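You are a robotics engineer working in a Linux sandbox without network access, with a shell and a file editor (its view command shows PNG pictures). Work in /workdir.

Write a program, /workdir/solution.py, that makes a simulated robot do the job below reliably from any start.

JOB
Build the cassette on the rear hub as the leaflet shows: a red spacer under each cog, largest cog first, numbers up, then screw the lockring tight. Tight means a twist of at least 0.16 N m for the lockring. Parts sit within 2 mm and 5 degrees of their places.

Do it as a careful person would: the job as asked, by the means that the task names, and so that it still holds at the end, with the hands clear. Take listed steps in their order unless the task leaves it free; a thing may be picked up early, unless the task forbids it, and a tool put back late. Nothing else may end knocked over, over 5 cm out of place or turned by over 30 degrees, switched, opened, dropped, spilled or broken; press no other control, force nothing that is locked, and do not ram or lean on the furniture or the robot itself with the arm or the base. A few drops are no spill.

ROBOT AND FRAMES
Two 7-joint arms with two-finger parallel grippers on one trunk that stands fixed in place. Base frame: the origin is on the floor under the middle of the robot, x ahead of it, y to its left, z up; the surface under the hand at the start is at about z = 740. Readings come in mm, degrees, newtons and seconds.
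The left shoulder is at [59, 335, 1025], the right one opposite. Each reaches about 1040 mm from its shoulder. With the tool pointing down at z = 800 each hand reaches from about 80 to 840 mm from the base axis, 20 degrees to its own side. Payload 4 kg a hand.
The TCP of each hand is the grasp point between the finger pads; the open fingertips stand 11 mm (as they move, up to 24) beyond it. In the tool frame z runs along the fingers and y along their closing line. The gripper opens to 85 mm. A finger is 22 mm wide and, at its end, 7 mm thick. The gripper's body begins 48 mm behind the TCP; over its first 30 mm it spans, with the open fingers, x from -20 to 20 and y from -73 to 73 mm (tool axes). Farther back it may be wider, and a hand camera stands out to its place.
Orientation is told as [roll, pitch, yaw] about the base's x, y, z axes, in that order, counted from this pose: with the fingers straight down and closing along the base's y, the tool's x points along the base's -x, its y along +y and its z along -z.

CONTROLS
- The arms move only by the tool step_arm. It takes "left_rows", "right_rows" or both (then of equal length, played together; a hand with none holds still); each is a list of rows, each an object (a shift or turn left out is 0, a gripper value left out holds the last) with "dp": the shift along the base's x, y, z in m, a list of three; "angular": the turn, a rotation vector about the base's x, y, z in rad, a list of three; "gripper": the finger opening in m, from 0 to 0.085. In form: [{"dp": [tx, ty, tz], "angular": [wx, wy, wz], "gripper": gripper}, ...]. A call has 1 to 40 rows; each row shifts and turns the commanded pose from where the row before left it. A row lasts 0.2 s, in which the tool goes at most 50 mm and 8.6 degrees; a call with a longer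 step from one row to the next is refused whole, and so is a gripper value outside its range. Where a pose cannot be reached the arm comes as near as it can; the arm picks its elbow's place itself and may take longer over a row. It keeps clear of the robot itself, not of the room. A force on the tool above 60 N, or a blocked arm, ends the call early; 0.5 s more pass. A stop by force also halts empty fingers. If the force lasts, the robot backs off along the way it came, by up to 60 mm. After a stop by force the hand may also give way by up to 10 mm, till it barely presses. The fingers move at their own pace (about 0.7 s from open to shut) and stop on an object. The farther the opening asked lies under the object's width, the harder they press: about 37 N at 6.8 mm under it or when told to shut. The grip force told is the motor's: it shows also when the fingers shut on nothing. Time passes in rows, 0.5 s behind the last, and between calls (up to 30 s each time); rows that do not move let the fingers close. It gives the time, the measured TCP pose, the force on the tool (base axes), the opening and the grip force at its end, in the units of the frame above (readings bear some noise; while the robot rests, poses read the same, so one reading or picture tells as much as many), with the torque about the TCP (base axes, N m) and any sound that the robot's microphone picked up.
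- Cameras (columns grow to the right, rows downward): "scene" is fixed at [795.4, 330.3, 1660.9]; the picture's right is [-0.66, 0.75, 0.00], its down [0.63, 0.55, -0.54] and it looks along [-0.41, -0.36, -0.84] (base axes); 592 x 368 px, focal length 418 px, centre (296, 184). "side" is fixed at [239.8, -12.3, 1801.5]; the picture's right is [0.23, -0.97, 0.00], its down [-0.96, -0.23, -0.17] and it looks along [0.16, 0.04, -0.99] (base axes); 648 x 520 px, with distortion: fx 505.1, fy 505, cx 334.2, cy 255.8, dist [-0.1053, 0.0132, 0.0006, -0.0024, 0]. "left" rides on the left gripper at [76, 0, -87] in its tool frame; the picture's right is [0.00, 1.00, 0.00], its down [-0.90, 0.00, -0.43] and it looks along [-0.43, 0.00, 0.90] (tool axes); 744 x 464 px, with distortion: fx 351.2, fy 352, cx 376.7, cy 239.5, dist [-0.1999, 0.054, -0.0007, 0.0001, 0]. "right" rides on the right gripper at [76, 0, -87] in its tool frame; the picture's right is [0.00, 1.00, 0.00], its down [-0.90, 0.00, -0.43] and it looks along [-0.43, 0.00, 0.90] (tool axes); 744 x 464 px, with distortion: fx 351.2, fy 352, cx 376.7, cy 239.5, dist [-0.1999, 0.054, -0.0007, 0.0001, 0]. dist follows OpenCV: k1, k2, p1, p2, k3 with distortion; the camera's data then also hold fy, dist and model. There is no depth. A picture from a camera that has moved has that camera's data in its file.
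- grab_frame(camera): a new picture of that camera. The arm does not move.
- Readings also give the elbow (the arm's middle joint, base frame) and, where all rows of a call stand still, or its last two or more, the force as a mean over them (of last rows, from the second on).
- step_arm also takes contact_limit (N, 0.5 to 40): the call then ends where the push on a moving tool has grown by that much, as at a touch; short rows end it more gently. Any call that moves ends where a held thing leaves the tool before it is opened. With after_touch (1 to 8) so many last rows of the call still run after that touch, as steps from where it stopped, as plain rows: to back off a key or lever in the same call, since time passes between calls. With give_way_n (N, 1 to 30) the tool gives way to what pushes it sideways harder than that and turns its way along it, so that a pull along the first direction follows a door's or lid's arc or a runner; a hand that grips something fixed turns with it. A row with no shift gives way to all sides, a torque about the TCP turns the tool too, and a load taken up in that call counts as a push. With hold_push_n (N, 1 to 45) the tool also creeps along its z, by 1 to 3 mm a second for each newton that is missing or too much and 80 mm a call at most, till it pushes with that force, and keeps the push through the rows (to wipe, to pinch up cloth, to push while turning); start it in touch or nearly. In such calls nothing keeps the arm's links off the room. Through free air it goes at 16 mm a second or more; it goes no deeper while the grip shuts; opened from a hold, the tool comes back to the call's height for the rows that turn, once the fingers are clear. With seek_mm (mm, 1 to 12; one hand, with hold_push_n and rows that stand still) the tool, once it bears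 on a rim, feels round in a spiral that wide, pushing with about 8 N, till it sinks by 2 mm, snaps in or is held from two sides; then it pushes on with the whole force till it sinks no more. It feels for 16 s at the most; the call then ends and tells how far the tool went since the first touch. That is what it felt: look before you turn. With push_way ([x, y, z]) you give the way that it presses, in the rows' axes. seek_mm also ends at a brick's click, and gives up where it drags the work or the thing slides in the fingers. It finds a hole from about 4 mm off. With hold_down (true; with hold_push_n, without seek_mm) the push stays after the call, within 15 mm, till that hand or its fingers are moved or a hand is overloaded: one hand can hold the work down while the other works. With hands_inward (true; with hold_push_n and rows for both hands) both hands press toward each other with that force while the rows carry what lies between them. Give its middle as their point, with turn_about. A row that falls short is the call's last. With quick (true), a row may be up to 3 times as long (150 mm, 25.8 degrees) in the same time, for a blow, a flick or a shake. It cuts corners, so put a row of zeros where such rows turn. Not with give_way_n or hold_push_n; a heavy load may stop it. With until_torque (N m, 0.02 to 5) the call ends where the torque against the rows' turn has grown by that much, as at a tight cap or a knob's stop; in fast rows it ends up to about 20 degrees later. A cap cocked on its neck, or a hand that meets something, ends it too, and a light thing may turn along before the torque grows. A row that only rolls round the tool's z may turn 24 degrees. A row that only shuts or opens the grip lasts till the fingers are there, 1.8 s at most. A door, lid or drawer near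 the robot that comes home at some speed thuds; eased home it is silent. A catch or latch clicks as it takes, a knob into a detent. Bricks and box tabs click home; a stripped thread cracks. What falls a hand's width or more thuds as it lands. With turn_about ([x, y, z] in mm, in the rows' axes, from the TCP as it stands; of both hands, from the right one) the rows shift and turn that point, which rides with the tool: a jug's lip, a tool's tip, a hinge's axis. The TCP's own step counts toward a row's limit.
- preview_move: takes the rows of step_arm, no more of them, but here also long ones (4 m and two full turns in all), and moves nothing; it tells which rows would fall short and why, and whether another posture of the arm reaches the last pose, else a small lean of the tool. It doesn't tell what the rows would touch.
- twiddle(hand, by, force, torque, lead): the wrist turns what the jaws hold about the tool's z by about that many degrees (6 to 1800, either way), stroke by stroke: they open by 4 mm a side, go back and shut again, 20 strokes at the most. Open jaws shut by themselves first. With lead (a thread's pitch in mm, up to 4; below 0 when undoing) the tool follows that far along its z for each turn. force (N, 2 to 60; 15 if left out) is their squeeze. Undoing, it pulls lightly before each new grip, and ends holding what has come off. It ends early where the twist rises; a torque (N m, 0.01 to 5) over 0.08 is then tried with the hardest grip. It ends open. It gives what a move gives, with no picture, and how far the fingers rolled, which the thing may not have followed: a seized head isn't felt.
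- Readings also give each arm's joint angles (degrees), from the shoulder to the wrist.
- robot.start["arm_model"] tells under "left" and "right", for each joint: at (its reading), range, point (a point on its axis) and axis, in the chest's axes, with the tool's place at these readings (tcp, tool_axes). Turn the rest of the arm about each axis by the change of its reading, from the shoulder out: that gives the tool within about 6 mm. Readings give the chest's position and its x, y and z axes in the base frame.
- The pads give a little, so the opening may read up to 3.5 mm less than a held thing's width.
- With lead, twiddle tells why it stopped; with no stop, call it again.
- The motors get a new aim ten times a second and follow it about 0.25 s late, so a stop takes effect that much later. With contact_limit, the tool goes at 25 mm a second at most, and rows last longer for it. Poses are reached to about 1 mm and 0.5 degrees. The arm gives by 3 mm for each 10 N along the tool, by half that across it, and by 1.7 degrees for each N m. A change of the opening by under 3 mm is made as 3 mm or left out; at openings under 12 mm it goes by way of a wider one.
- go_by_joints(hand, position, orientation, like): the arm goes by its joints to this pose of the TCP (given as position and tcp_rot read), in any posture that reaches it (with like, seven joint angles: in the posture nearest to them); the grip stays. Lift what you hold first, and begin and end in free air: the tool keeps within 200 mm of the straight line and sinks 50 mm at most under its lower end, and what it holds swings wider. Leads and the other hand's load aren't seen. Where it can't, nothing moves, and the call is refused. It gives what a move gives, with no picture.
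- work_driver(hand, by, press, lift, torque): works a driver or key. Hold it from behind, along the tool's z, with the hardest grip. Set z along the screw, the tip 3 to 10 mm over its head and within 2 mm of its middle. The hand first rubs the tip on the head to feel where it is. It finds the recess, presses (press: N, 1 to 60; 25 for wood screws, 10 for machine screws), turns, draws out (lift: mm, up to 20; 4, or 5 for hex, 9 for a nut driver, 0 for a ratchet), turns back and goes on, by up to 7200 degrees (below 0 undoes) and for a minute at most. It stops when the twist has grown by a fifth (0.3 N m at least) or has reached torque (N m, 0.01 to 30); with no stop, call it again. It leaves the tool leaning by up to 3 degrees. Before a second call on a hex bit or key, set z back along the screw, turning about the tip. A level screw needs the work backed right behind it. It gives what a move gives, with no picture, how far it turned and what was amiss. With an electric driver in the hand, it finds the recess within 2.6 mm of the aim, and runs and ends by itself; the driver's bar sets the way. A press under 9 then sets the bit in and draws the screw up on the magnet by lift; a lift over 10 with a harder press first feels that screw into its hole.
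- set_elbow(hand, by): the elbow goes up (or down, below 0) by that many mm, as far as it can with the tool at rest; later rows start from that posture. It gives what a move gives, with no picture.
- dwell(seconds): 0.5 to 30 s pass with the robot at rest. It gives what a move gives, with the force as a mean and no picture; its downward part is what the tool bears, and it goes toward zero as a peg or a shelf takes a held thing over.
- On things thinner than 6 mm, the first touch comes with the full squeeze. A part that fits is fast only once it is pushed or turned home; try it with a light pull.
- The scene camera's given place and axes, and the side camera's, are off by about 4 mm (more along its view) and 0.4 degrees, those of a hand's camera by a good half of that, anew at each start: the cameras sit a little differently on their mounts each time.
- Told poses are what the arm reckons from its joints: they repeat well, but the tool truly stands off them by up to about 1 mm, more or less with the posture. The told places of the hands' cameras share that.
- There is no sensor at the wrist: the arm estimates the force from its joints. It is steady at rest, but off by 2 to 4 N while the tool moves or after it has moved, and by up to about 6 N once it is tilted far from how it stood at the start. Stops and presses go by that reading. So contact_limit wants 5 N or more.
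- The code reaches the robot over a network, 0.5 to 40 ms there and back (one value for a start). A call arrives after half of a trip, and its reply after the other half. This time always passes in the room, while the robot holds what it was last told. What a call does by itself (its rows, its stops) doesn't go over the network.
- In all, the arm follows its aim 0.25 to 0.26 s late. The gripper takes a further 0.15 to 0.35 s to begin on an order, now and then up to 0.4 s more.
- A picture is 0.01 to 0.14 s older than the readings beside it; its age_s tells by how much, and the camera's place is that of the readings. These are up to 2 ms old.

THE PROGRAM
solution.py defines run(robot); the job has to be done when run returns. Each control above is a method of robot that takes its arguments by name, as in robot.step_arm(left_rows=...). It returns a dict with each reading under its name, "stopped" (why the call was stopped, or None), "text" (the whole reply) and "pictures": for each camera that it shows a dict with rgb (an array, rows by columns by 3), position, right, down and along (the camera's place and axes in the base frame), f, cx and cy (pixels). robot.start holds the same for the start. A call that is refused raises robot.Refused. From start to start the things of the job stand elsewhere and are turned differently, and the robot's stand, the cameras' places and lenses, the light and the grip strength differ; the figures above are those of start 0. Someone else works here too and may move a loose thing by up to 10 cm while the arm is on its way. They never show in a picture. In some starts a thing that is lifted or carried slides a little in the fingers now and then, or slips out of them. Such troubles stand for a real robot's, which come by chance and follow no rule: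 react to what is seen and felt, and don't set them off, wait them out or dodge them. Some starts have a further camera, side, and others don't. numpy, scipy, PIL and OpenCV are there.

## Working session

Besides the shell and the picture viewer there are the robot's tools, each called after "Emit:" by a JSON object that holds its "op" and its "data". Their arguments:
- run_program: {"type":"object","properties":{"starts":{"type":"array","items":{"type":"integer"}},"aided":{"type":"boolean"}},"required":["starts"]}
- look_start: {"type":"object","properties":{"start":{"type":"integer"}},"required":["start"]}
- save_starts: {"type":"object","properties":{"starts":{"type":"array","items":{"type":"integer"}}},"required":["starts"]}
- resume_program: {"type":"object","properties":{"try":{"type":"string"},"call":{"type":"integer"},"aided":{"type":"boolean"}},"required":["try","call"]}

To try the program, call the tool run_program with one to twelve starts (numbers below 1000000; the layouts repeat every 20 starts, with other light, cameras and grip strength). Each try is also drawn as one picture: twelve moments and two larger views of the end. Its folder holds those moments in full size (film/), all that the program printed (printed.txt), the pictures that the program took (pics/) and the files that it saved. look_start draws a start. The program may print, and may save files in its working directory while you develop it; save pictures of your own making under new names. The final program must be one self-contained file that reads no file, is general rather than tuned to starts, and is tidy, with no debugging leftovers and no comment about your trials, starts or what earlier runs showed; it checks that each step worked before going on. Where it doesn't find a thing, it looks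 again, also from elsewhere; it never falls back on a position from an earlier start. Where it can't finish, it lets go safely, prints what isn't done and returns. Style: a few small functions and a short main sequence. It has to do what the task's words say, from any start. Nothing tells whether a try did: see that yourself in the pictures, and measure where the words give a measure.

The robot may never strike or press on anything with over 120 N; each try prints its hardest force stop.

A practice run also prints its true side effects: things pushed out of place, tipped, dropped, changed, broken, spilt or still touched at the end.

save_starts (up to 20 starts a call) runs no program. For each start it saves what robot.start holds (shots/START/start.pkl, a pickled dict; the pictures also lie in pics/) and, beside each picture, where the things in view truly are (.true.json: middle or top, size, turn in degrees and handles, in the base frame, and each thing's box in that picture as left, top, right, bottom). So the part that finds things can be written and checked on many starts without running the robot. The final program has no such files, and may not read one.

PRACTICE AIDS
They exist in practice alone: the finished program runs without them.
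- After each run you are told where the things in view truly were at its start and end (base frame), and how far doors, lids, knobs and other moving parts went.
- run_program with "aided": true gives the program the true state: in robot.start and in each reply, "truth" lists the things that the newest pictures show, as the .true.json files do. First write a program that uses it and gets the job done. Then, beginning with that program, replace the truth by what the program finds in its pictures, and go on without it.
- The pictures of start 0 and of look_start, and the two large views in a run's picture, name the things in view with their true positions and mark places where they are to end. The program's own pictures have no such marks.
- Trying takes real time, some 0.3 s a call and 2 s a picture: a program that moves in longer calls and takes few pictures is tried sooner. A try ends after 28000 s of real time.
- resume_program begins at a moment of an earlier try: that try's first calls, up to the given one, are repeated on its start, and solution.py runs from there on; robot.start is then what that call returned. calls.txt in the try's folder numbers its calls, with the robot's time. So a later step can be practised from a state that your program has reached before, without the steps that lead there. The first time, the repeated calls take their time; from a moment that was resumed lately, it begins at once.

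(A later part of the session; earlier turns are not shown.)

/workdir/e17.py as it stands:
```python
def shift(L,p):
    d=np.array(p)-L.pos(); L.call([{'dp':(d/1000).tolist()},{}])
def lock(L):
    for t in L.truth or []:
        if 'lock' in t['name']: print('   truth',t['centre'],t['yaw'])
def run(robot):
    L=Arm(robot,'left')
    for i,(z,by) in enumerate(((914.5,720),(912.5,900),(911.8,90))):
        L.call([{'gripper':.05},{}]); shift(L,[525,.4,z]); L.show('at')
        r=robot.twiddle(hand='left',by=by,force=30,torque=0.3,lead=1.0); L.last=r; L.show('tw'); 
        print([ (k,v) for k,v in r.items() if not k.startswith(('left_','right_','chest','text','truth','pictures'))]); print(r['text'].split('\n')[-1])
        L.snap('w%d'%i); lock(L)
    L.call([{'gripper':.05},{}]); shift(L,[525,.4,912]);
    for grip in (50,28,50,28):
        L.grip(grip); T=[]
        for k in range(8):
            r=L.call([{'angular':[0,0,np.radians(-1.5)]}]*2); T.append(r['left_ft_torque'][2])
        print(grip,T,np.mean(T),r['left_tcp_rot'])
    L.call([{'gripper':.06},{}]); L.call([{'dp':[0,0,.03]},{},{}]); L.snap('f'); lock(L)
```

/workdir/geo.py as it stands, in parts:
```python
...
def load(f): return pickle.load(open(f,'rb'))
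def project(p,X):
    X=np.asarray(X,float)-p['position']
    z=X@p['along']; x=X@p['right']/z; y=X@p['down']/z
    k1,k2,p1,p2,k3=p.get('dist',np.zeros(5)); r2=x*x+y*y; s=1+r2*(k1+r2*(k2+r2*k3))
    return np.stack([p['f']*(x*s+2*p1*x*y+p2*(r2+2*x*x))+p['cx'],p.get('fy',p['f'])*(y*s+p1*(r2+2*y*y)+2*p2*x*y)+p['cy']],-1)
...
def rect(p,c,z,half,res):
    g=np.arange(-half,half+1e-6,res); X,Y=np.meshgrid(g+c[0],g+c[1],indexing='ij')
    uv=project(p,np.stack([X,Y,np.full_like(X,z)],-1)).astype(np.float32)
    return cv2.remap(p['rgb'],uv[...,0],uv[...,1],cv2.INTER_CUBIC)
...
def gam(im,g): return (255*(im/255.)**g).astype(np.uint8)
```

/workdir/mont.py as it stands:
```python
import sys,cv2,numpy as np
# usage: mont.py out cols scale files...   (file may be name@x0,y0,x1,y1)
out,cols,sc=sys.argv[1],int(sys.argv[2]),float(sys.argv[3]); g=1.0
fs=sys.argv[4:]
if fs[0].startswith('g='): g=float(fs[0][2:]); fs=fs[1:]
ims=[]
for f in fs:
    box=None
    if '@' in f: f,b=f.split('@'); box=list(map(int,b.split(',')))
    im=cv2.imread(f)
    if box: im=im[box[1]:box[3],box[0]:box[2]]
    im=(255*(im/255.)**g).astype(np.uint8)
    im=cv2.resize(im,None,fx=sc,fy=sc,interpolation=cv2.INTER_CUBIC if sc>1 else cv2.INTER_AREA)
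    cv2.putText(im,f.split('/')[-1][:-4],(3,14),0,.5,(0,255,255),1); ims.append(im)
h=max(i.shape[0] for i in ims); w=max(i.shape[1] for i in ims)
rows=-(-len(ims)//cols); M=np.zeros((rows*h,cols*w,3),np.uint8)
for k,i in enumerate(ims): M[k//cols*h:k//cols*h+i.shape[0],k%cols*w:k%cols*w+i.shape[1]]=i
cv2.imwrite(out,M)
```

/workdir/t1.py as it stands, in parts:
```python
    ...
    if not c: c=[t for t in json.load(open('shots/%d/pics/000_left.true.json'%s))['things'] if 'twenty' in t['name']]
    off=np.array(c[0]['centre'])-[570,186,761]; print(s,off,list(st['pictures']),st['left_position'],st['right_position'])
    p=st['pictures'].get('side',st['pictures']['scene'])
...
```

View /workdir/v/a.png

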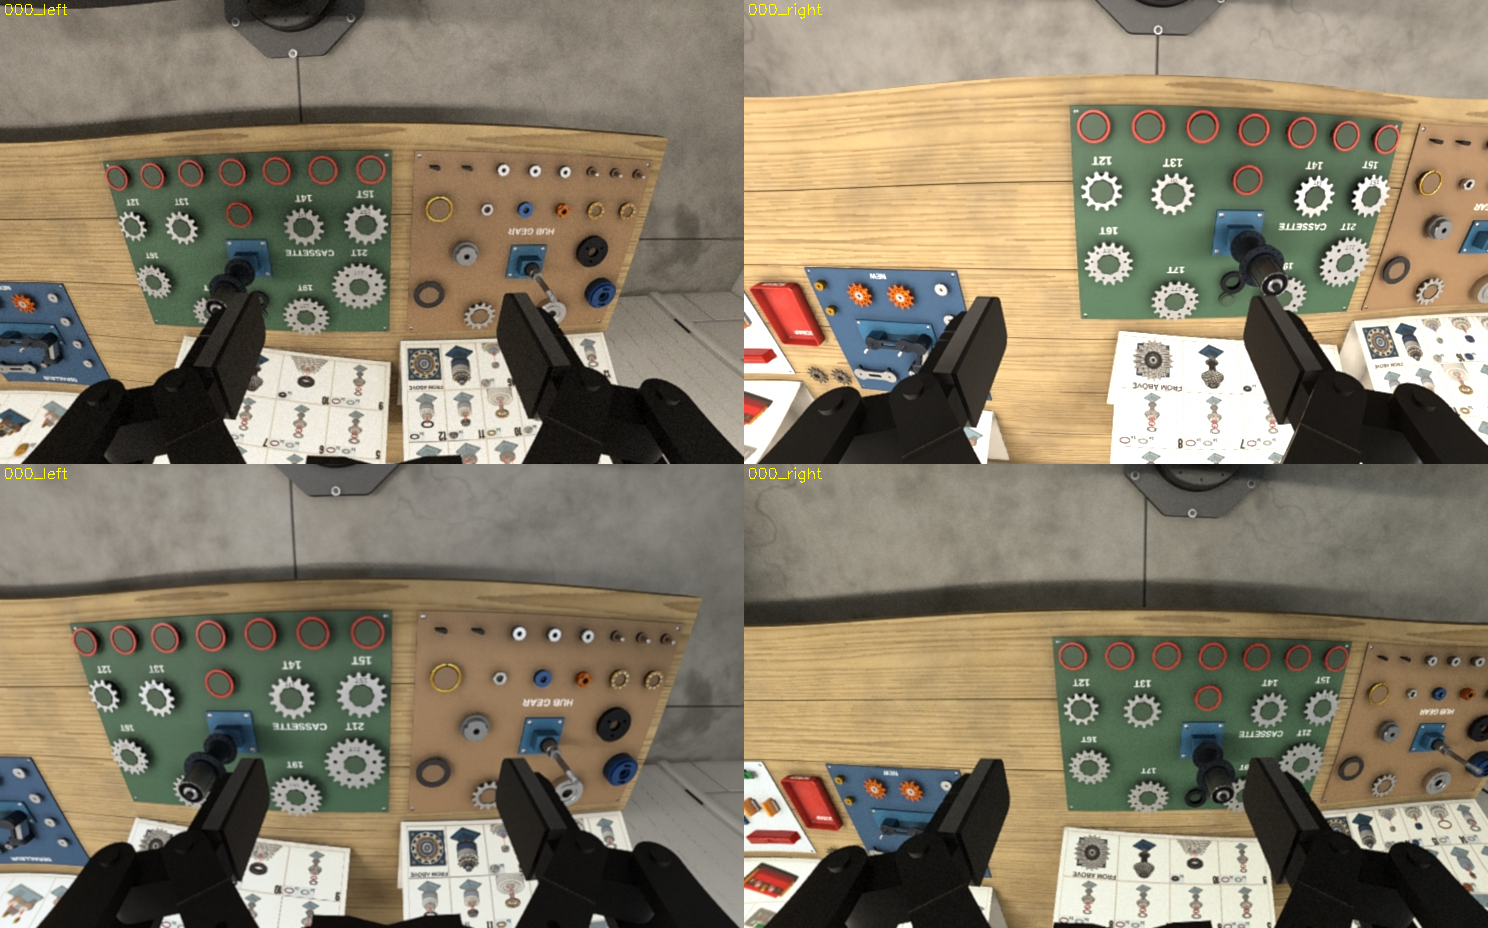

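```bash
cd /workdir; r=runs/019_start40; python mont.py v/a.png 2 1.0 $r/s0_a.png $r/c0_a.png $r/c1_a.png $r/c1_d.png $r/c7_a.png $r/c7_d.png;  r=runs/002*; python mont.py v/b.png 2 1.0 $r/a_15.png $r/a_21.png $r/a_hub.png $r/a_lock.png $r/a_sp.png $r/a_top.png
```

```text
(no output)
```

View /workdir/v/a.png

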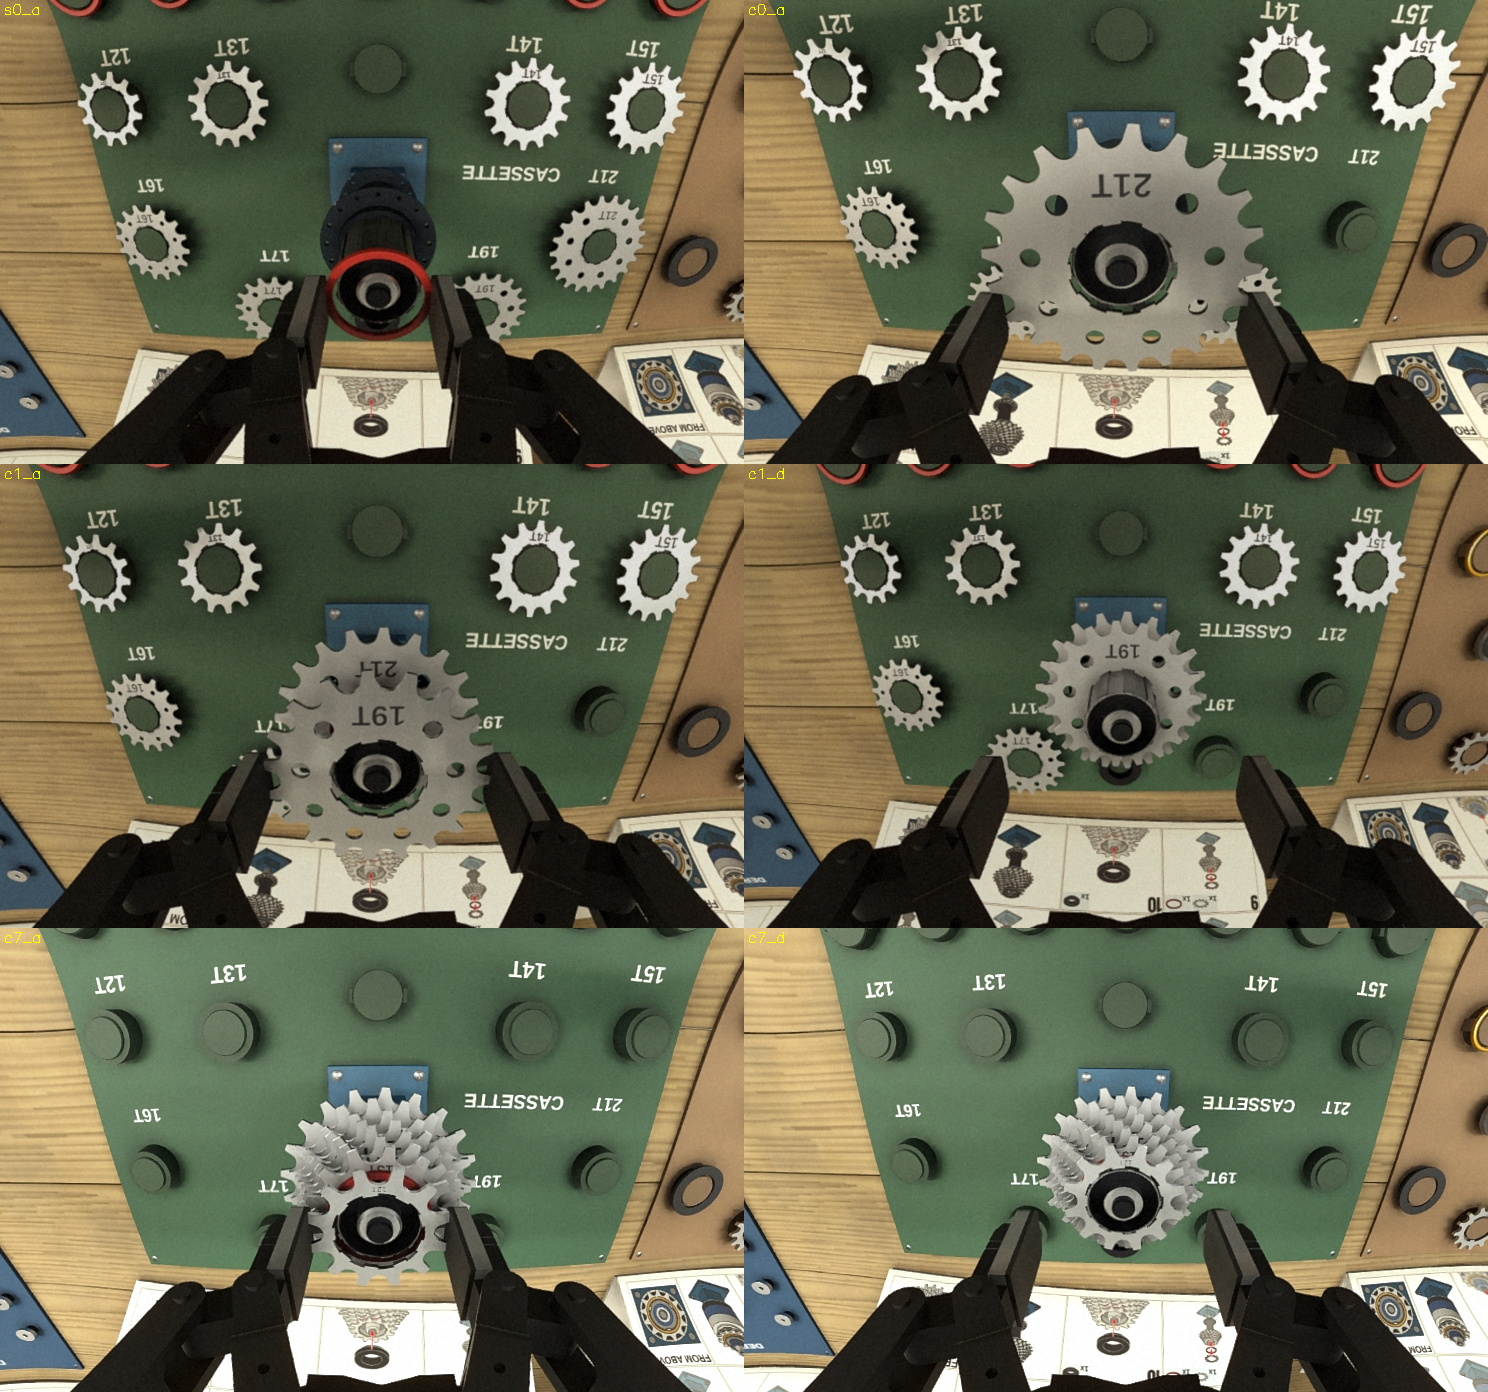

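View /workdir/v/b.png

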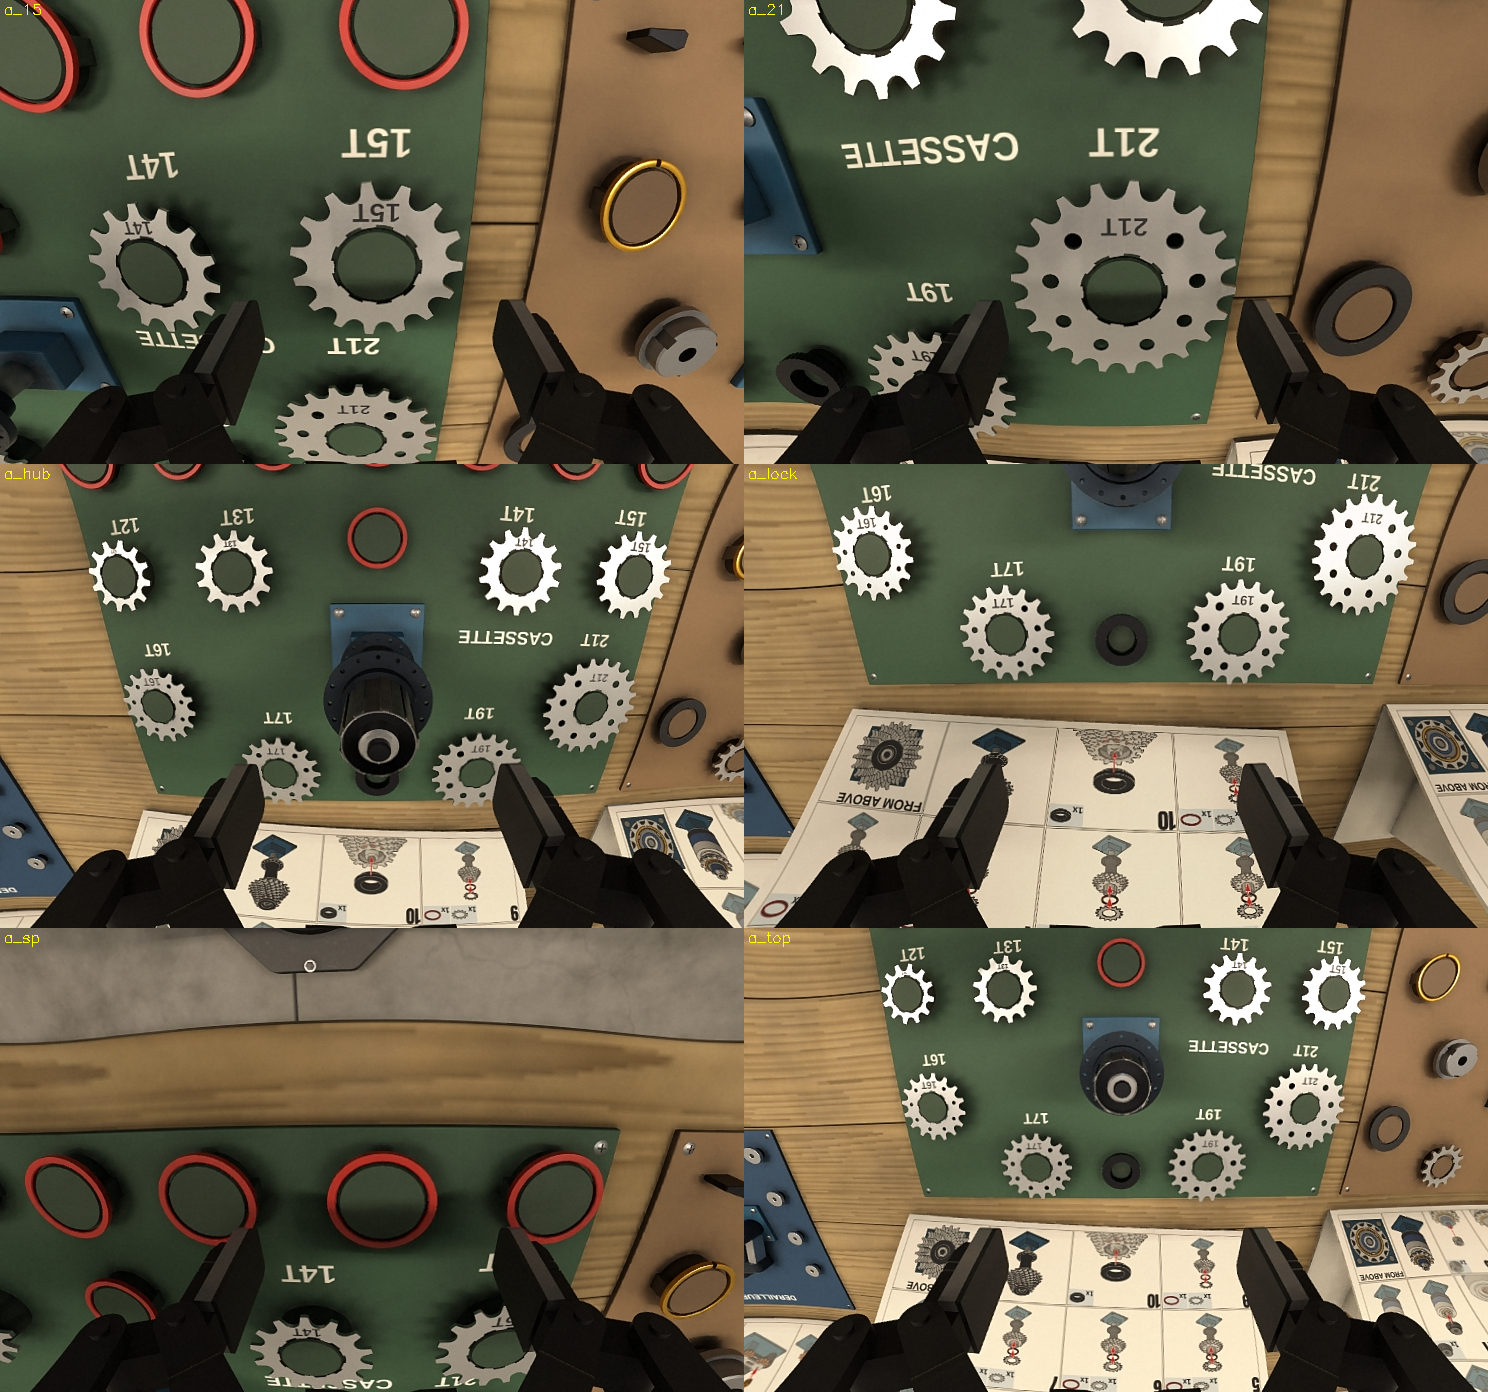

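```bash
cd /workdir; cat > t2.py <<'E'
from geo import *
import glob
r='runs/019_start40/'
ims=[]
for f,c,z,half in [(r+'c0_a',(525.5,.6),892.8,48),(r+'c1_a',(525.5,.6),892.8,48),(r+'c4_a',(525.5,.6),892.8,36),(r+'c7_a',(525.5,.6),892.8,30),(r+'s0_b',(525.5,.6),890,24),(r+'k0',(642,0),759,30)]:
    p=load(f+'.pkl'); im=rect(p,c,z,half,half/250); ims.append(gam(im,.7)[:500,:500])
M=np.vstack([np.hstack(ims[:3]),np.hstack(ims[3:])]); cv2.imwrite('v/a.png',M[:,:,::-1])
E
python t2.py; grep -n "twiddle" e17.py runs/02[0-4]*/solution.py | head
```

```text
e17.py:10:        r=robot.twiddle(hand='left',by=by,force=30,torque=0.3,lead=1.0); L.last=r; L.show('tw'); 
runs/020_start40/solution.py:69:        r=robot.twiddle(hand='left',by=360,force=15,torque=0.3,lead=1.0); L.last=r; L.show('tw'); 
runs/024_start40/solution.py:72:        r=robot.twiddle(hand='left',by=by,force=30,torque=0.3,lead=1.0); L.last=r; L.show('tw'); 
```

View /workdir/v/a.png

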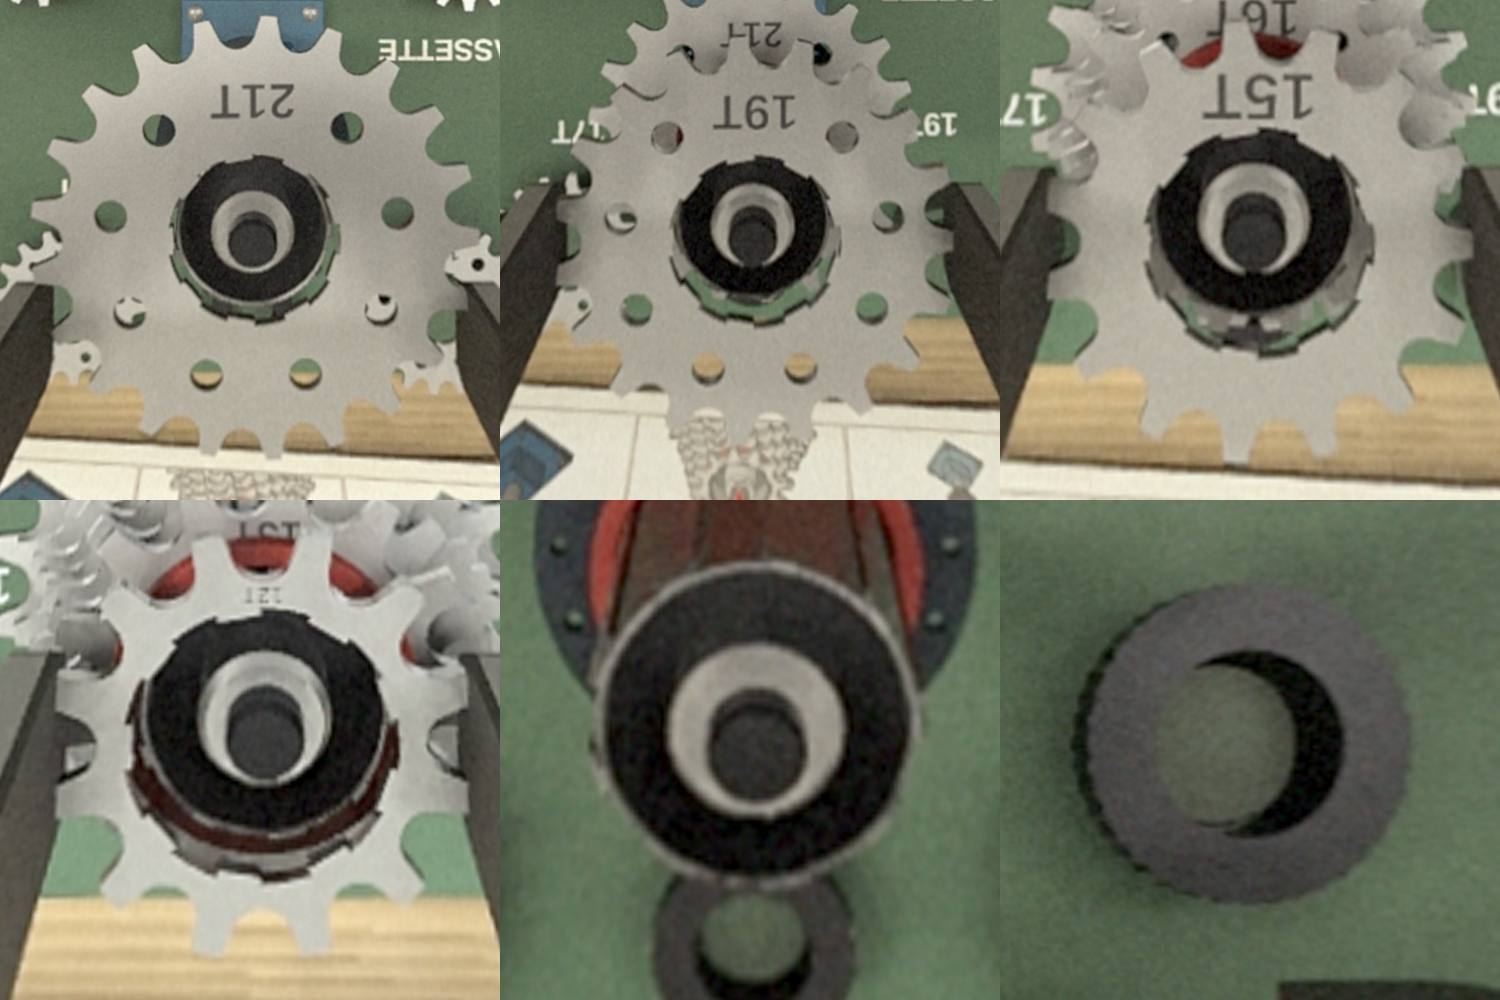

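```bash
cd /workdir; cat > t2.py <<'E'
from geo import *
import glob
from scipy.optimize import minimize
from scipy.ndimage import map_coordinates as mc
def samp(p,g,X):
    uv=project(p,X); return mc(g,[uv[...,1],uv[...,0]],order=1)
out=[]
for f,N,c in [('a_21',21,(570,186)),('a_15',15,(458,198)),('a_hub',12,(458,-198))]:
    p=load(glob.glob('runs/002*/'+f+'.pkl')[0]); g=p['rgb'].min(2).astype(float)
    Rp=6.35/np.sin(np.pi/N); th=np.linspace(0,2*np.pi,N*32,endpoint=False)
    def H(q):
        r=np.arange(Rp-3,Rp+1.6,.5)[:,None]
        X=np.stack([q[0]+r*np.cos(th),q[1]+r*np.sin(th),q[2]+0*r*th],-1)
        return (samp(p,g,X)*np.exp(1j*N*th)).mean()
    def E(q):
        e=0
        for r,s in ((15,-1),(18.3,1),(Rp-5,1),(Rp+3,-1),(Rp+1,.5)):
            e-=s*samp(p,g,np.stack([q[0]+r*np.cos(th),q[1]+r*np.sin(th),q[2]+0*th],-1)).mean()
        return e*.3-abs(H(q))
    q=minimize(E,[*c,761.8],method='Nelder-Mead',options=dict(initial_simplex=np.array([*c,761.8])+np.vstack([np.zeros(3),2*np.eye(3)]))).x
    ph=np.angle(H(q))/N; print(N,q,np.degrees(ph))
    u,v=np.meshgrid(np.arange(-10,10,.04),np.arange(4,-7,-.04))
    acc=0
    for k in range(N):
        a=ph+(k+.5)*2*np.pi/N
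        X=np.stack([q[0]+(Rp+v)*np.cos(a)-u*np.sin(a),q[1]+(Rp+v)*np.sin(a)+u*np.cos(a),q[2]+0*u],-1); acc=acc+samp(p,g,X)/N
    im=np.clip(acc/acc.max()*255,0,255).astype(np.uint8); mid=(np.percentile(im,5)+np.percentile(im,95))/2
    m=(im>mid).astype(np.uint8); im=cv2.cvtColor(im,cv2.COLOR_GRAY2BGR); cv2.drawContours(im,cv2.findContours(m,1,1)[0],-1,(0,0,255),1)
    for vv in (1.5,1,0,-1,-2,-3,-3.5): 
        row=m[int(round((4-vv)/.04))]; e=np.flatnonzero(np.diff(row.astype(int)))*.04-10; print('  v',vv,np.round(e,2))
    print('  root',4-.04*np.argmax(m[:,250]))
    cv2.circle(im,(250,100),100,(0,255,0)); 
    r=np.arange(24,12,-.06)[:,None]; a=np.linspace(0,2*np.pi,1000)
    b=samp(p,g,np.stack([q[0]+r*np.cos(a),q[1]+r*np.sin(a),q[2]+0*r*a],-1)); b=cv2.cvtColor(np.clip(b/b.max()*255,0,255).astype(np.uint8),cv2.COLOR_GRAY2BGR)
    b=cv2.resize(b,(1000,275)); out.append(np.hstack([im[:275],b]))
cv2.imwrite('v/a.png',np.vstack(out))
E
python t2.py
```

```text
21 [572.09170445 187.01381084 760.56267754] 4.444576310181632
  v 1.5 [-8.12 -4.96  4.88  8.08]
  v 1 [-8.32 -4.72  4.68  8.28]
  v 0 [-8.44 -4.32  4.28  8.36]
  v -1 [-8.48 -3.96  3.88  8.44]
  v -2 [-8.56 -3.56  3.44  8.48]
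  v -3 [-8.72 -2.8   2.76  8.64]
  v -3.5 [-8.88 -2.16  2.16  8.76]
  root -4.16
15 [459.93797967 198.90787796 761.54472771] -5.8017911681610705
  v 1.5 [-7.08 -5.04  4.96  7.04]
  v 1 [-8.44 -4.76  4.72  8.36]
  v 0 [-8.52 -4.36  4.32  8.48]
  v -1 [-8.48 -3.96  3.92  8.4 ]
  v -2 [-8.44 -3.56  3.48  8.4 ]
  v -3 [-8.44 -2.92  2.84  8.36]
  v -3.5 [-8.44 -2.32  2.2   8.4 ]
  root -4.279999999999999
12 [ 461.47449478 -193.74168525  765.79376596] -14.962933703414816
  v 1.5 [-6.04 -5.2   5.16  5.92]
  v 1 [-7.92 -4.76  4.68  7.92]
  v 0 [-8.72 -4.32  4.32  8.64]
  v -1 [-8.56 -3.84  3.88  8.52]
  v -2 [-8.44 -3.48  3.4   8.44]
  v -3 [-8.36 -2.8   2.8   8.32]
  v -3.5 [-8.32 -2.2   2.2   8.24]
  root -4.24
```

View /workdir/v/a.png

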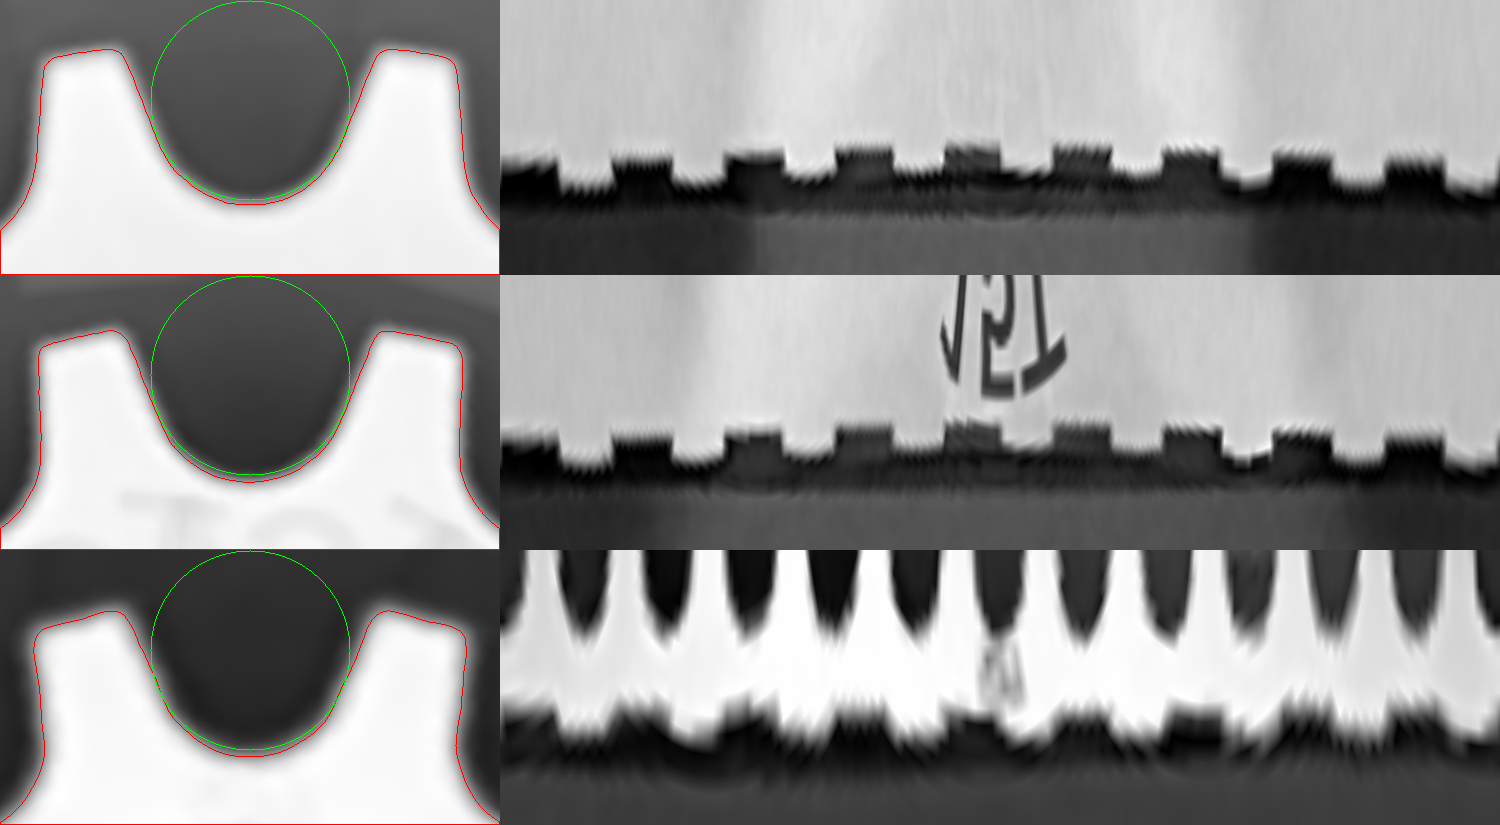

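```bash
cd /workdir; mkdir -p src; cat > src/a_head.py <<'E'
"""Build a bicycle cassette on the rear hub: eight spacers, eight cogs and the lockring.

Lengths are in mm, angles in degrees, and poses are 4 x 4 matrices in the base frame.
A part's frame lies in the middle of its upper face; a cog's number is on its -x side.
"""
import cv2
import numpy as np
from scipy.optimize import least_squares
from scipy.spatial.transform import Rotation

TABLE_Z = 744.0           # top of the kit's mat, roughly; measured once the hub is found
TOOTH_COUNTS = (21, 19, 17, 16, 15, 14, 13, 12)
# Heights on the hub, from the end of its axle.
CAP_TOP, SPLINE_TOP, SPLINE_SEAT, STAND_FOOT = -4.0, -5.7, -42.0, -150.0
UP = np.array([0.0, 0.0, 1.0])


class Trouble(Exception):
    """A step did not work."""


# ---------------------------------------------------------------- poses

def frame(position=(0, 0, 0), axes=np.eye(3)):
    pose = np.eye(4)
    pose[:3, :3], pose[:3, 3] = axes, position
    return pose


def shift(x=0.0, y=0.0, z=0.0):
    return frame((x, y, z))


def turn(order, *angles):
    return frame(axes=Rotation.from_euler(order, np.squeeze(angles), degrees=True).as_matrix())


def apply(pose, points):
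    """Points of a frame (or of a stack of frames) in the parent frame."""
    return points @ np.swapaxes(pose[..., :3, :3], -1, -2) + pose[..., None, :3, 3]


def tilt_of(pose):
    return np.degrees(np.arccos(np.minimum(np.abs(pose[..., 2, 2]), 1)))


def spokes(count):
    angles = np.arange(count) * 2 * np.pi / count
    return np.column_stack([np.cos(angles), np.sin(angles), np.zeros(count)])


E
cat > src/b_shapes.py <<'E'
# ---------------------------------------------------------------- the parts

def circle(radius, side, wall=0.0, z=0.0, count=48):
    """Edge rows (point, normal away from the material, depth of the wall below it)."""
    out = spokes(count)
    return np.column_stack([out * radius + UP * z, out * side, np.full(count, wall)])


def cog_edges(teeth, pitch_radius):
    """Edge rows of a cog for a half-inch chain with a bore of nine splines."""
    half = np.array([[2.3, -3.4, -.57, .82], [3.65, -1.7, -.9, .44], [4.5, .5, -.93, .37]])
    gullet = np.vstack([half, half * [-1, 1, -1, 1], [0, -4.1, 0, 1]])
    rows = np.zeros((len(gullet), 7))
    rows[:, [0, 1, 3, 4]] = gullet * [1, -1, 1, -1] - [0, pitch_radius, 0, 0]

    def around(rows, count, phase=0.0):
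        turns = [turn('z', (k + phase) * 360 / count)[:3, :3] for k in range(count)]
        return np.vstack([np.column_stack([rows[:, :3] @ t.T, rows[:, 3:6] @ t.T, rows[:, 6]])
                          for t in turns])

    tip = np.array([[0, -pitch_radius - 2, 0, 0, -1, 0, 0]])
    return np.vstack([around(rows, teeth), around(tip, teeth, .5), circle(16.6, -1)])


class Part:
    """A ring-shaped part: its looks, its size, and where it was last seen."""

    def __init__(self, name, look, edges, radius, band, thickness, teeth=0):
        self.name, self.look, self.edges = name, look, edges
        self.radius, self.band, self.thickness, self.teeth = radius, band, thickness, teeth
        self.pose = None


def cog(teeth):
    pitch_radius = 6.35 / np.sin(np.pi / teeth)
    return Part(f'{teeth}T cog', 'bright', cog_edges(teeth, pitch_radius), pitch_radius + 2,
                (17.1, pitch_radius - 4.1), 1.8, teeth)


def spacer(number):
    edges = np.vstack([circle(20.5, 1, 2.6), circle(17.4, -1, 2.6)])
    return Part(f'spacer {number}', 'red', edges, 20.5, (17.4, 20.5), 2.62)


def lockring():
    edges = np.vstack([circle(20, 1, 4), circle(11.5, -1, 10, count=24)])
    return Part('lockring', 'dark', edges, 20, (11.5, 20), 10)


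def axle_cap():
    edges = np.vstack([circle(8.5, 1, 3), circle(5, -1)[::2]])
    return Part('hub', 'bright', edges, 8.5, (5, 8.5), 3)


E
cat > src/c_vision.py <<'E'
# ---------------------------------------------------------------- seeing

class Picture:
    """A camera picture, with maps that are high on metal, red, dark, green and blue things."""

    def __init__(self, shot, mount_error=np.eye(4)):
        axes = np.column_stack([shot['right'], shot['down'], shot['along']])
        self.told = frame(shot['position'], axes)
        self.pose = self.told @ mount_error
        self.focal = np.array([shot['f'], shot.get('fy', shot['f'])])
        self.centre = np.array([shot['cx'], shot['cy']])
        self.dist = shot.get('dist', np.zeros(5))
        rgb = cv2.GaussianBlur(shot['rgb'].astype(np.float32), (0, 0), .6)
        r, g, b = np.log(rgb + .4 * np.median(rgb)).transpose(2, 0, 1)
        self.maps = {'bright': (r + 2 * b) / 3, 'red': r - g, 'dark': .25 * (r + b) - 1.5 * g,
                     'green': g - np.maximum(r, b), 'blue': b - r}

    def pixels(self, points):
        local = (points - self.pose[:3, 3]) @ self.pose[:3, :3]
        x, y = np.moveaxis(local[..., :2] / np.maximum(local[..., 2:], 1), -1, 0)
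        k1, k2, p1, p2, k3 = self.dist
        r2 = np.minimum(x * x + y * y, 2.5)
        radial = 1 + r2 * (k1 + r2 * (k2 + r2 * k3))
        bent = [x * radial + 2 * p1 * x * y + p2 * (r2 + 2 * x * x),
                y * radial + 2 * p2 * x * y + p1 * (r2 + 2 * y * y)]
        return np.stack(bent, -1) * self.focal + self.centre

    def read(self, look, pixels):
        """A map's values at some pixels; outside the picture it goes on as at the border."""
        table = pixels.reshape(-1, pixels.shape[-2], 2).astype(np.float32)
        values = [cv2.remap(self.maps[look], table[i:i + 30000], None, cv2.INTER_LINEAR,
                            borderMode=cv2.BORDER_REPLICATE) for i in range(0, len(table), 30000)]
        return np.vstack(values).reshape(pixels.shape[:-1])

    def plan_view(self, look, middle, half, cell):
        """The map as seen from straight above on a level square, and that square's points."""
        steps = np.arange(-half, half + cell / 2, cell)
        grid = np.stack(np.meshgrid(steps, steps, 0, indexing='ij'), -1)[:, :, 0] + middle
        return self.read(look, self.pixels(grid)), grid


def ring_spots(picture, part, middle, half, count):
    """The places near a point that look most like a ring of the part's colour and size."""
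    cell = part.band[0] / 11
    view, grid = picture.plan_view(part.look, middle, half + 1.3 * part.radius, cell)
    band = cv2.dilate(view, np.ones((3, 3)))
    radii = np.array([np.mean(part.band), .5 * part.band[0], 1.3 * part.radius]) / cell
    score = 0
    for way in spokes(16)[:, :2]:
        on, inside, outside = (np.roll(layer, -np.round(way * radius).astype(int), (0, 1))
                               for layer, radius in zip((band, view, view), radii))
        score = score + np.tanh(3 * (on - inside)) + np.tanh(3 * (on - outside))
    score = cv2.GaussianBlur(score, (0, 0), 1)
    peaks = (score == cv2.dilate(score, np.ones((9, 9))))
    peaks &= np.abs(grid - middle).max(-1) <= half
    return grid[peaks][np.argsort(-score[peaks])[:count]]


def edge_steps(picture, part, poses, reach):
    """For each pose and edge point: how sharply the map falls across it, at 13 offsets."""
    points = apply(poses, part.edges[:, :3])
    normals = apply(poses, part.edges[:, 3:6]) - poses[:, None, :3, 3]
    axis = poses[:, None, :3, 2]
    sight = points - picture.pose[:3, 3]
    wall_shows = (sight * normals).sum(-1) < 0
    points = points - axis * (wall_shows * part.edges[:, 6])[..., None]
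    here = picture.pixels(points)
    per_mm = picture.pixels(points + normals) - here
    pixel = np.linalg.norm(sight, axis=-1).mean() / picture.focal[0]
    offsets = np.linspace(-4 / 3, 4 / 3, 17) * max(reach, 2.5 * pixel)
    values = picture.read(part.look, here[:, :, None] + per_mm[:, :, None] * offsets[:, None])
    across = np.cross(np.cross(axis, normals), sight)
    across /= np.linalg.norm(across, axis=-1, keepdims=True)
    return values[..., :-4] - values[..., 4:], offsets[2:-2], points, normals, across


def fit(pictures, part, guesses, slack=(8, 8, 8, 25, 25), reach=4.0):
    """Draw each guessed pose onto the part's edges; gives the best pose and its match (0 to 1).

    slack tells how far the guesses may be off: along x, y, z and about x, y.
    """
    poses = start = np.array(guesses).reshape(-1, 4, 4)
    poses, swell = poses.copy(), np.zeros((len(poses), 1))
    stiffness = np.diag(np.r_[slack[:3], np.radians([*slack[3:], 30]), .3] ** -2.0)
    for stage in (1, 1, .8, .6, .5, .4, .3, .25, .2, .2, .2):
        turned = Rotation.from_matrix(poses[:, :3, :3] @ start[:, :3, :3].transpose(0, 2, 1))
        drift = np.hstack([(poses - start)[:, :3, 3], turned.as_rotvec(), swell])
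        matrix, pull = stiffness, -drift @ stiffness
        for picture in pictures:
            steps, offsets, points, normals, across = edge_steps(picture, part, poses, reach * stage)
            sharp = np.maximum(steps, 1e-4) ** 3 * np.exp(-(offsets / offsets[-1]) ** 2)
            found = sharp @ offsets / sharp.sum(-1) - swell
            weight = np.clip(steps.max(-1) / .25, 0, 1) ** 2 / (1 + (2.5 * found / offsets[-1]) ** 2)
            weight *= 8 / offsets[-1] ** 2
            slope = (across * normals).sum(-1, keepdims=True)
            rows = np.dstack([across, np.cross(points - poses[:, None, :3, 3], across), slope])
            matrix = matrix + np.einsum('sni,sn,snj->sij', rows, weight, rows, optimize=True)
            pull = pull + np.einsum('sni,sn->si', rows, weight * found * slope[..., 0])
        step = np.linalg.solve(matrix, pull[..., None])[..., 0]
        poses[:, :3, :3] = Rotation.from_rotvec(step[:, 3:6]).as_matrix() @ poses[:, :3, :3]
        poses[:, :3, 3] += step[:, :3]
        swell = swell + step[:, 6:]
    match = np.mean([edge_match(picture, part, poses) for picture in pictures], 0)
    return poses[match.argmax()], match.max()


def edge_match(picture, part, poses):
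    steps = edge_steps(picture, part, poses, 1.2)[0]
    own = steps[..., 5:8].max(-1) - .5 * np.maximum(steps[..., [0, -1]].max(-1), 0)
    return np.clip(own / .12, 0, 1).mean(-1)


E
cat > t3.py <<'E'
import sys,glob,pickle,time
exec(''.join(open(f).read() for f in sorted(glob.glob('src/[abc]_*.py'))))
np.set_printoptions(precision=2,suppress=True,linewidth=150)
def load(f): return pickle.load(open(glob.glob(f+'.pkl')[0],'rb'))
def draw(shot,pic,part,pose,size=300):
    P=apply(pose,part.edges[:,:3]); _,_,pts,_,_=edge_steps(pic,part,pose[None],1)
    uv=pic.pixels(pts[0]); c=(uv.max(0)+uv.min(0))/2; h=(uv.max(0)-uv.min(0)).max()*.65; s=size/2/h
    M=np.array([[s,0,size/2-c[0]*s],[0,s,size/2-c[1]*s]])
    im=cv2.warpAffine((255*(shot['rgb']/255)**.7).astype(np.uint8)[:,:,::-1].copy(),M,(size,size),flags=cv2.INTER_CUBIC)
    for q in (uv-c)*s+size/2: cv2.circle(im,tuple(np.round(q*8).astype(int)),8,(255,0,255),-1,cv2.LINE_AA,3)
    return im
def sheet(ims,f,cols=5):
    while len(ims)%cols: ims.append(ims[0]*0)
    cv2.imwrite(f,np.vstack([np.hstack(ims[i:i+cols]) for i in range(0,len(ims),cols)]))
def desc(T):
    return '%s rpy %s'%(T[:3,3],Rotation.from_matrix(T[:3,:3]).as_euler('xyz',degrees=True))
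if __name__=='__main__':
    ims=[]
    for st in (20,40):
        r='runs/019_start%d/'%st
        for k in range(8):
            try: s=load(r+'c%d_a'%k)
            except IndexError: continue
            p=Picture(s); c=cog(TOOTH_COUNTS[k]); t=time.time()
            T,m=fit([p],c,[shift(525.5,.6,892.8)]); 
            C,m2=fit([p],axle_cap(),[shift(525.5,.6,890)],slack=(5,5,.01,.01,.01),reach=3)
            print(st,c.name,desc(T),'%.2f'%m,'cap',C[:3,3],'%.2f %.2fs'%(m2,time.time()-t)); ims.append(draw(s,p,c,T))
        s=load(r+'s0_a'); p=Picture(s); T,m=fit([p],spacer(0),[shift(525.5,.6,893.6)]); print('sp',desc(T),m); ims.append(draw(s,p,spacer(0),T))
        s=load(r+'s0_b'); p=Picture(s); T,m=fit([p],axle_cap(),[shift(525.5,.6,890)],slack=(5,5,.01,.01,.01),reach=3); print('cap',desc(T),m); ims.append(draw(s,p,axle_cap(),T))
    sheet(ims,'v/a.png')
E
python t3.py
```

```text
20 21T cog [525.98   2.56 894.51] rpy [-0.35  0.28  1.33] 0.86 cap [526.22   1.16 890.  ] 0.87 0.02s
20 19T cog [529.02   1.36 890.6 ] rpy [ 1.66  5.87 -1.39] 0.34 cap [526.22   1.32 890.  ] 0.77 0.01s
20 17T cog [525.5    1.56 893.99] rpy [ 0.77  0.07 -0.54] 0.86 cap [526.9    0.88 890.  ] 0.81 0.01s
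20 16T cog [526.16   1.73 894.38] rpy [-0.11 -0.49  0.14] 0.87 cap [526.61   0.94 890.  ] 0.83 0.01s
20 15T cog [526.55   1.79 893.78] rpy [ 0.64 -1.69 -0.06] 0.89 cap [526.31   0.95 890.  ] 0.80 0.01s
20 14T cog [526.38   2.1  894.21] rpy [ 0.25 -1.24 -0.01] 0.87 cap [526.54   0.74 890.  ] 0.86 0.01s
20 13T cog [525.52   1.72 894.99] rpy [-0.19 -0.84  0.15] 0.87 cap [527.04   0.73 890.  ] 0.87 0.01s
20 12T cog [525.03   1.57 894.95] rpy [-0.61 -0.77 -0.01] 0.88 cap [526.96   0.83 890.  ] 0.85 0.01s
sp [526.3    1.39 895.06] rpy [-0.08  0.2  -0.  ] 0.9254999
cap [526.14   0.83 890.  ] rpy [-0.  0. -0.] 0.9257483
40 21T cog [525.57   1.42 889.43] rpy [-0.02  0.97  0.72] 0.88 cap [524.92   1.06 890.  ] 0.72 0.01s
40 19T cog [526.83   1.47 889.09] rpy [-0.47 -0.26 -0.05] 0.76 cap [524.32   1.04 890.  ] 0.69 0.01s
40 17T cog [527.16   1.03 891.92] rpy [-3.07 -0.03  0.07] 0.86 cap [525.21   2.27 890.  ] 0.64 0.01s
40 16T cog [526.82   1.92 890.71] rpy [-2.19 -0.28  0.01] 0.86 cap [525.18   2.5  890.  ] 0.67 0.01s
40 15T cog [526.78   1.86 889.5 ] rpy [ 0.49 -1.26 -0.08] 0.86 cap [524.38   1.12 890.  ] 0.70 0.01s
40 14T cog [526.22   1.15 889.22] rpy [-0.71 -1.65 -0.04] 0.84 cap [524.31   1.15 890.  ] 0.67 0.01s
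40 13T cog [526.99   2.17 890.23] rpy [-0.75 -1.32 -0.02] 0.86 cap [525.14   2.61 890.  ] 0.68 0.01s
40 12T cog [527.73   2.04 888.69] rpy [-1.02 -1.53  0.13] 0.84 cap [524.86   2.32 890.  ] 0.64 0.01s
sp [526.13   1.04 891.52] rpy [0.34 0.67 0.  ] 0.95501715
cap [524.68   1.16 890.  ] rpy [-0.  0. -0.] 0.80788505
```

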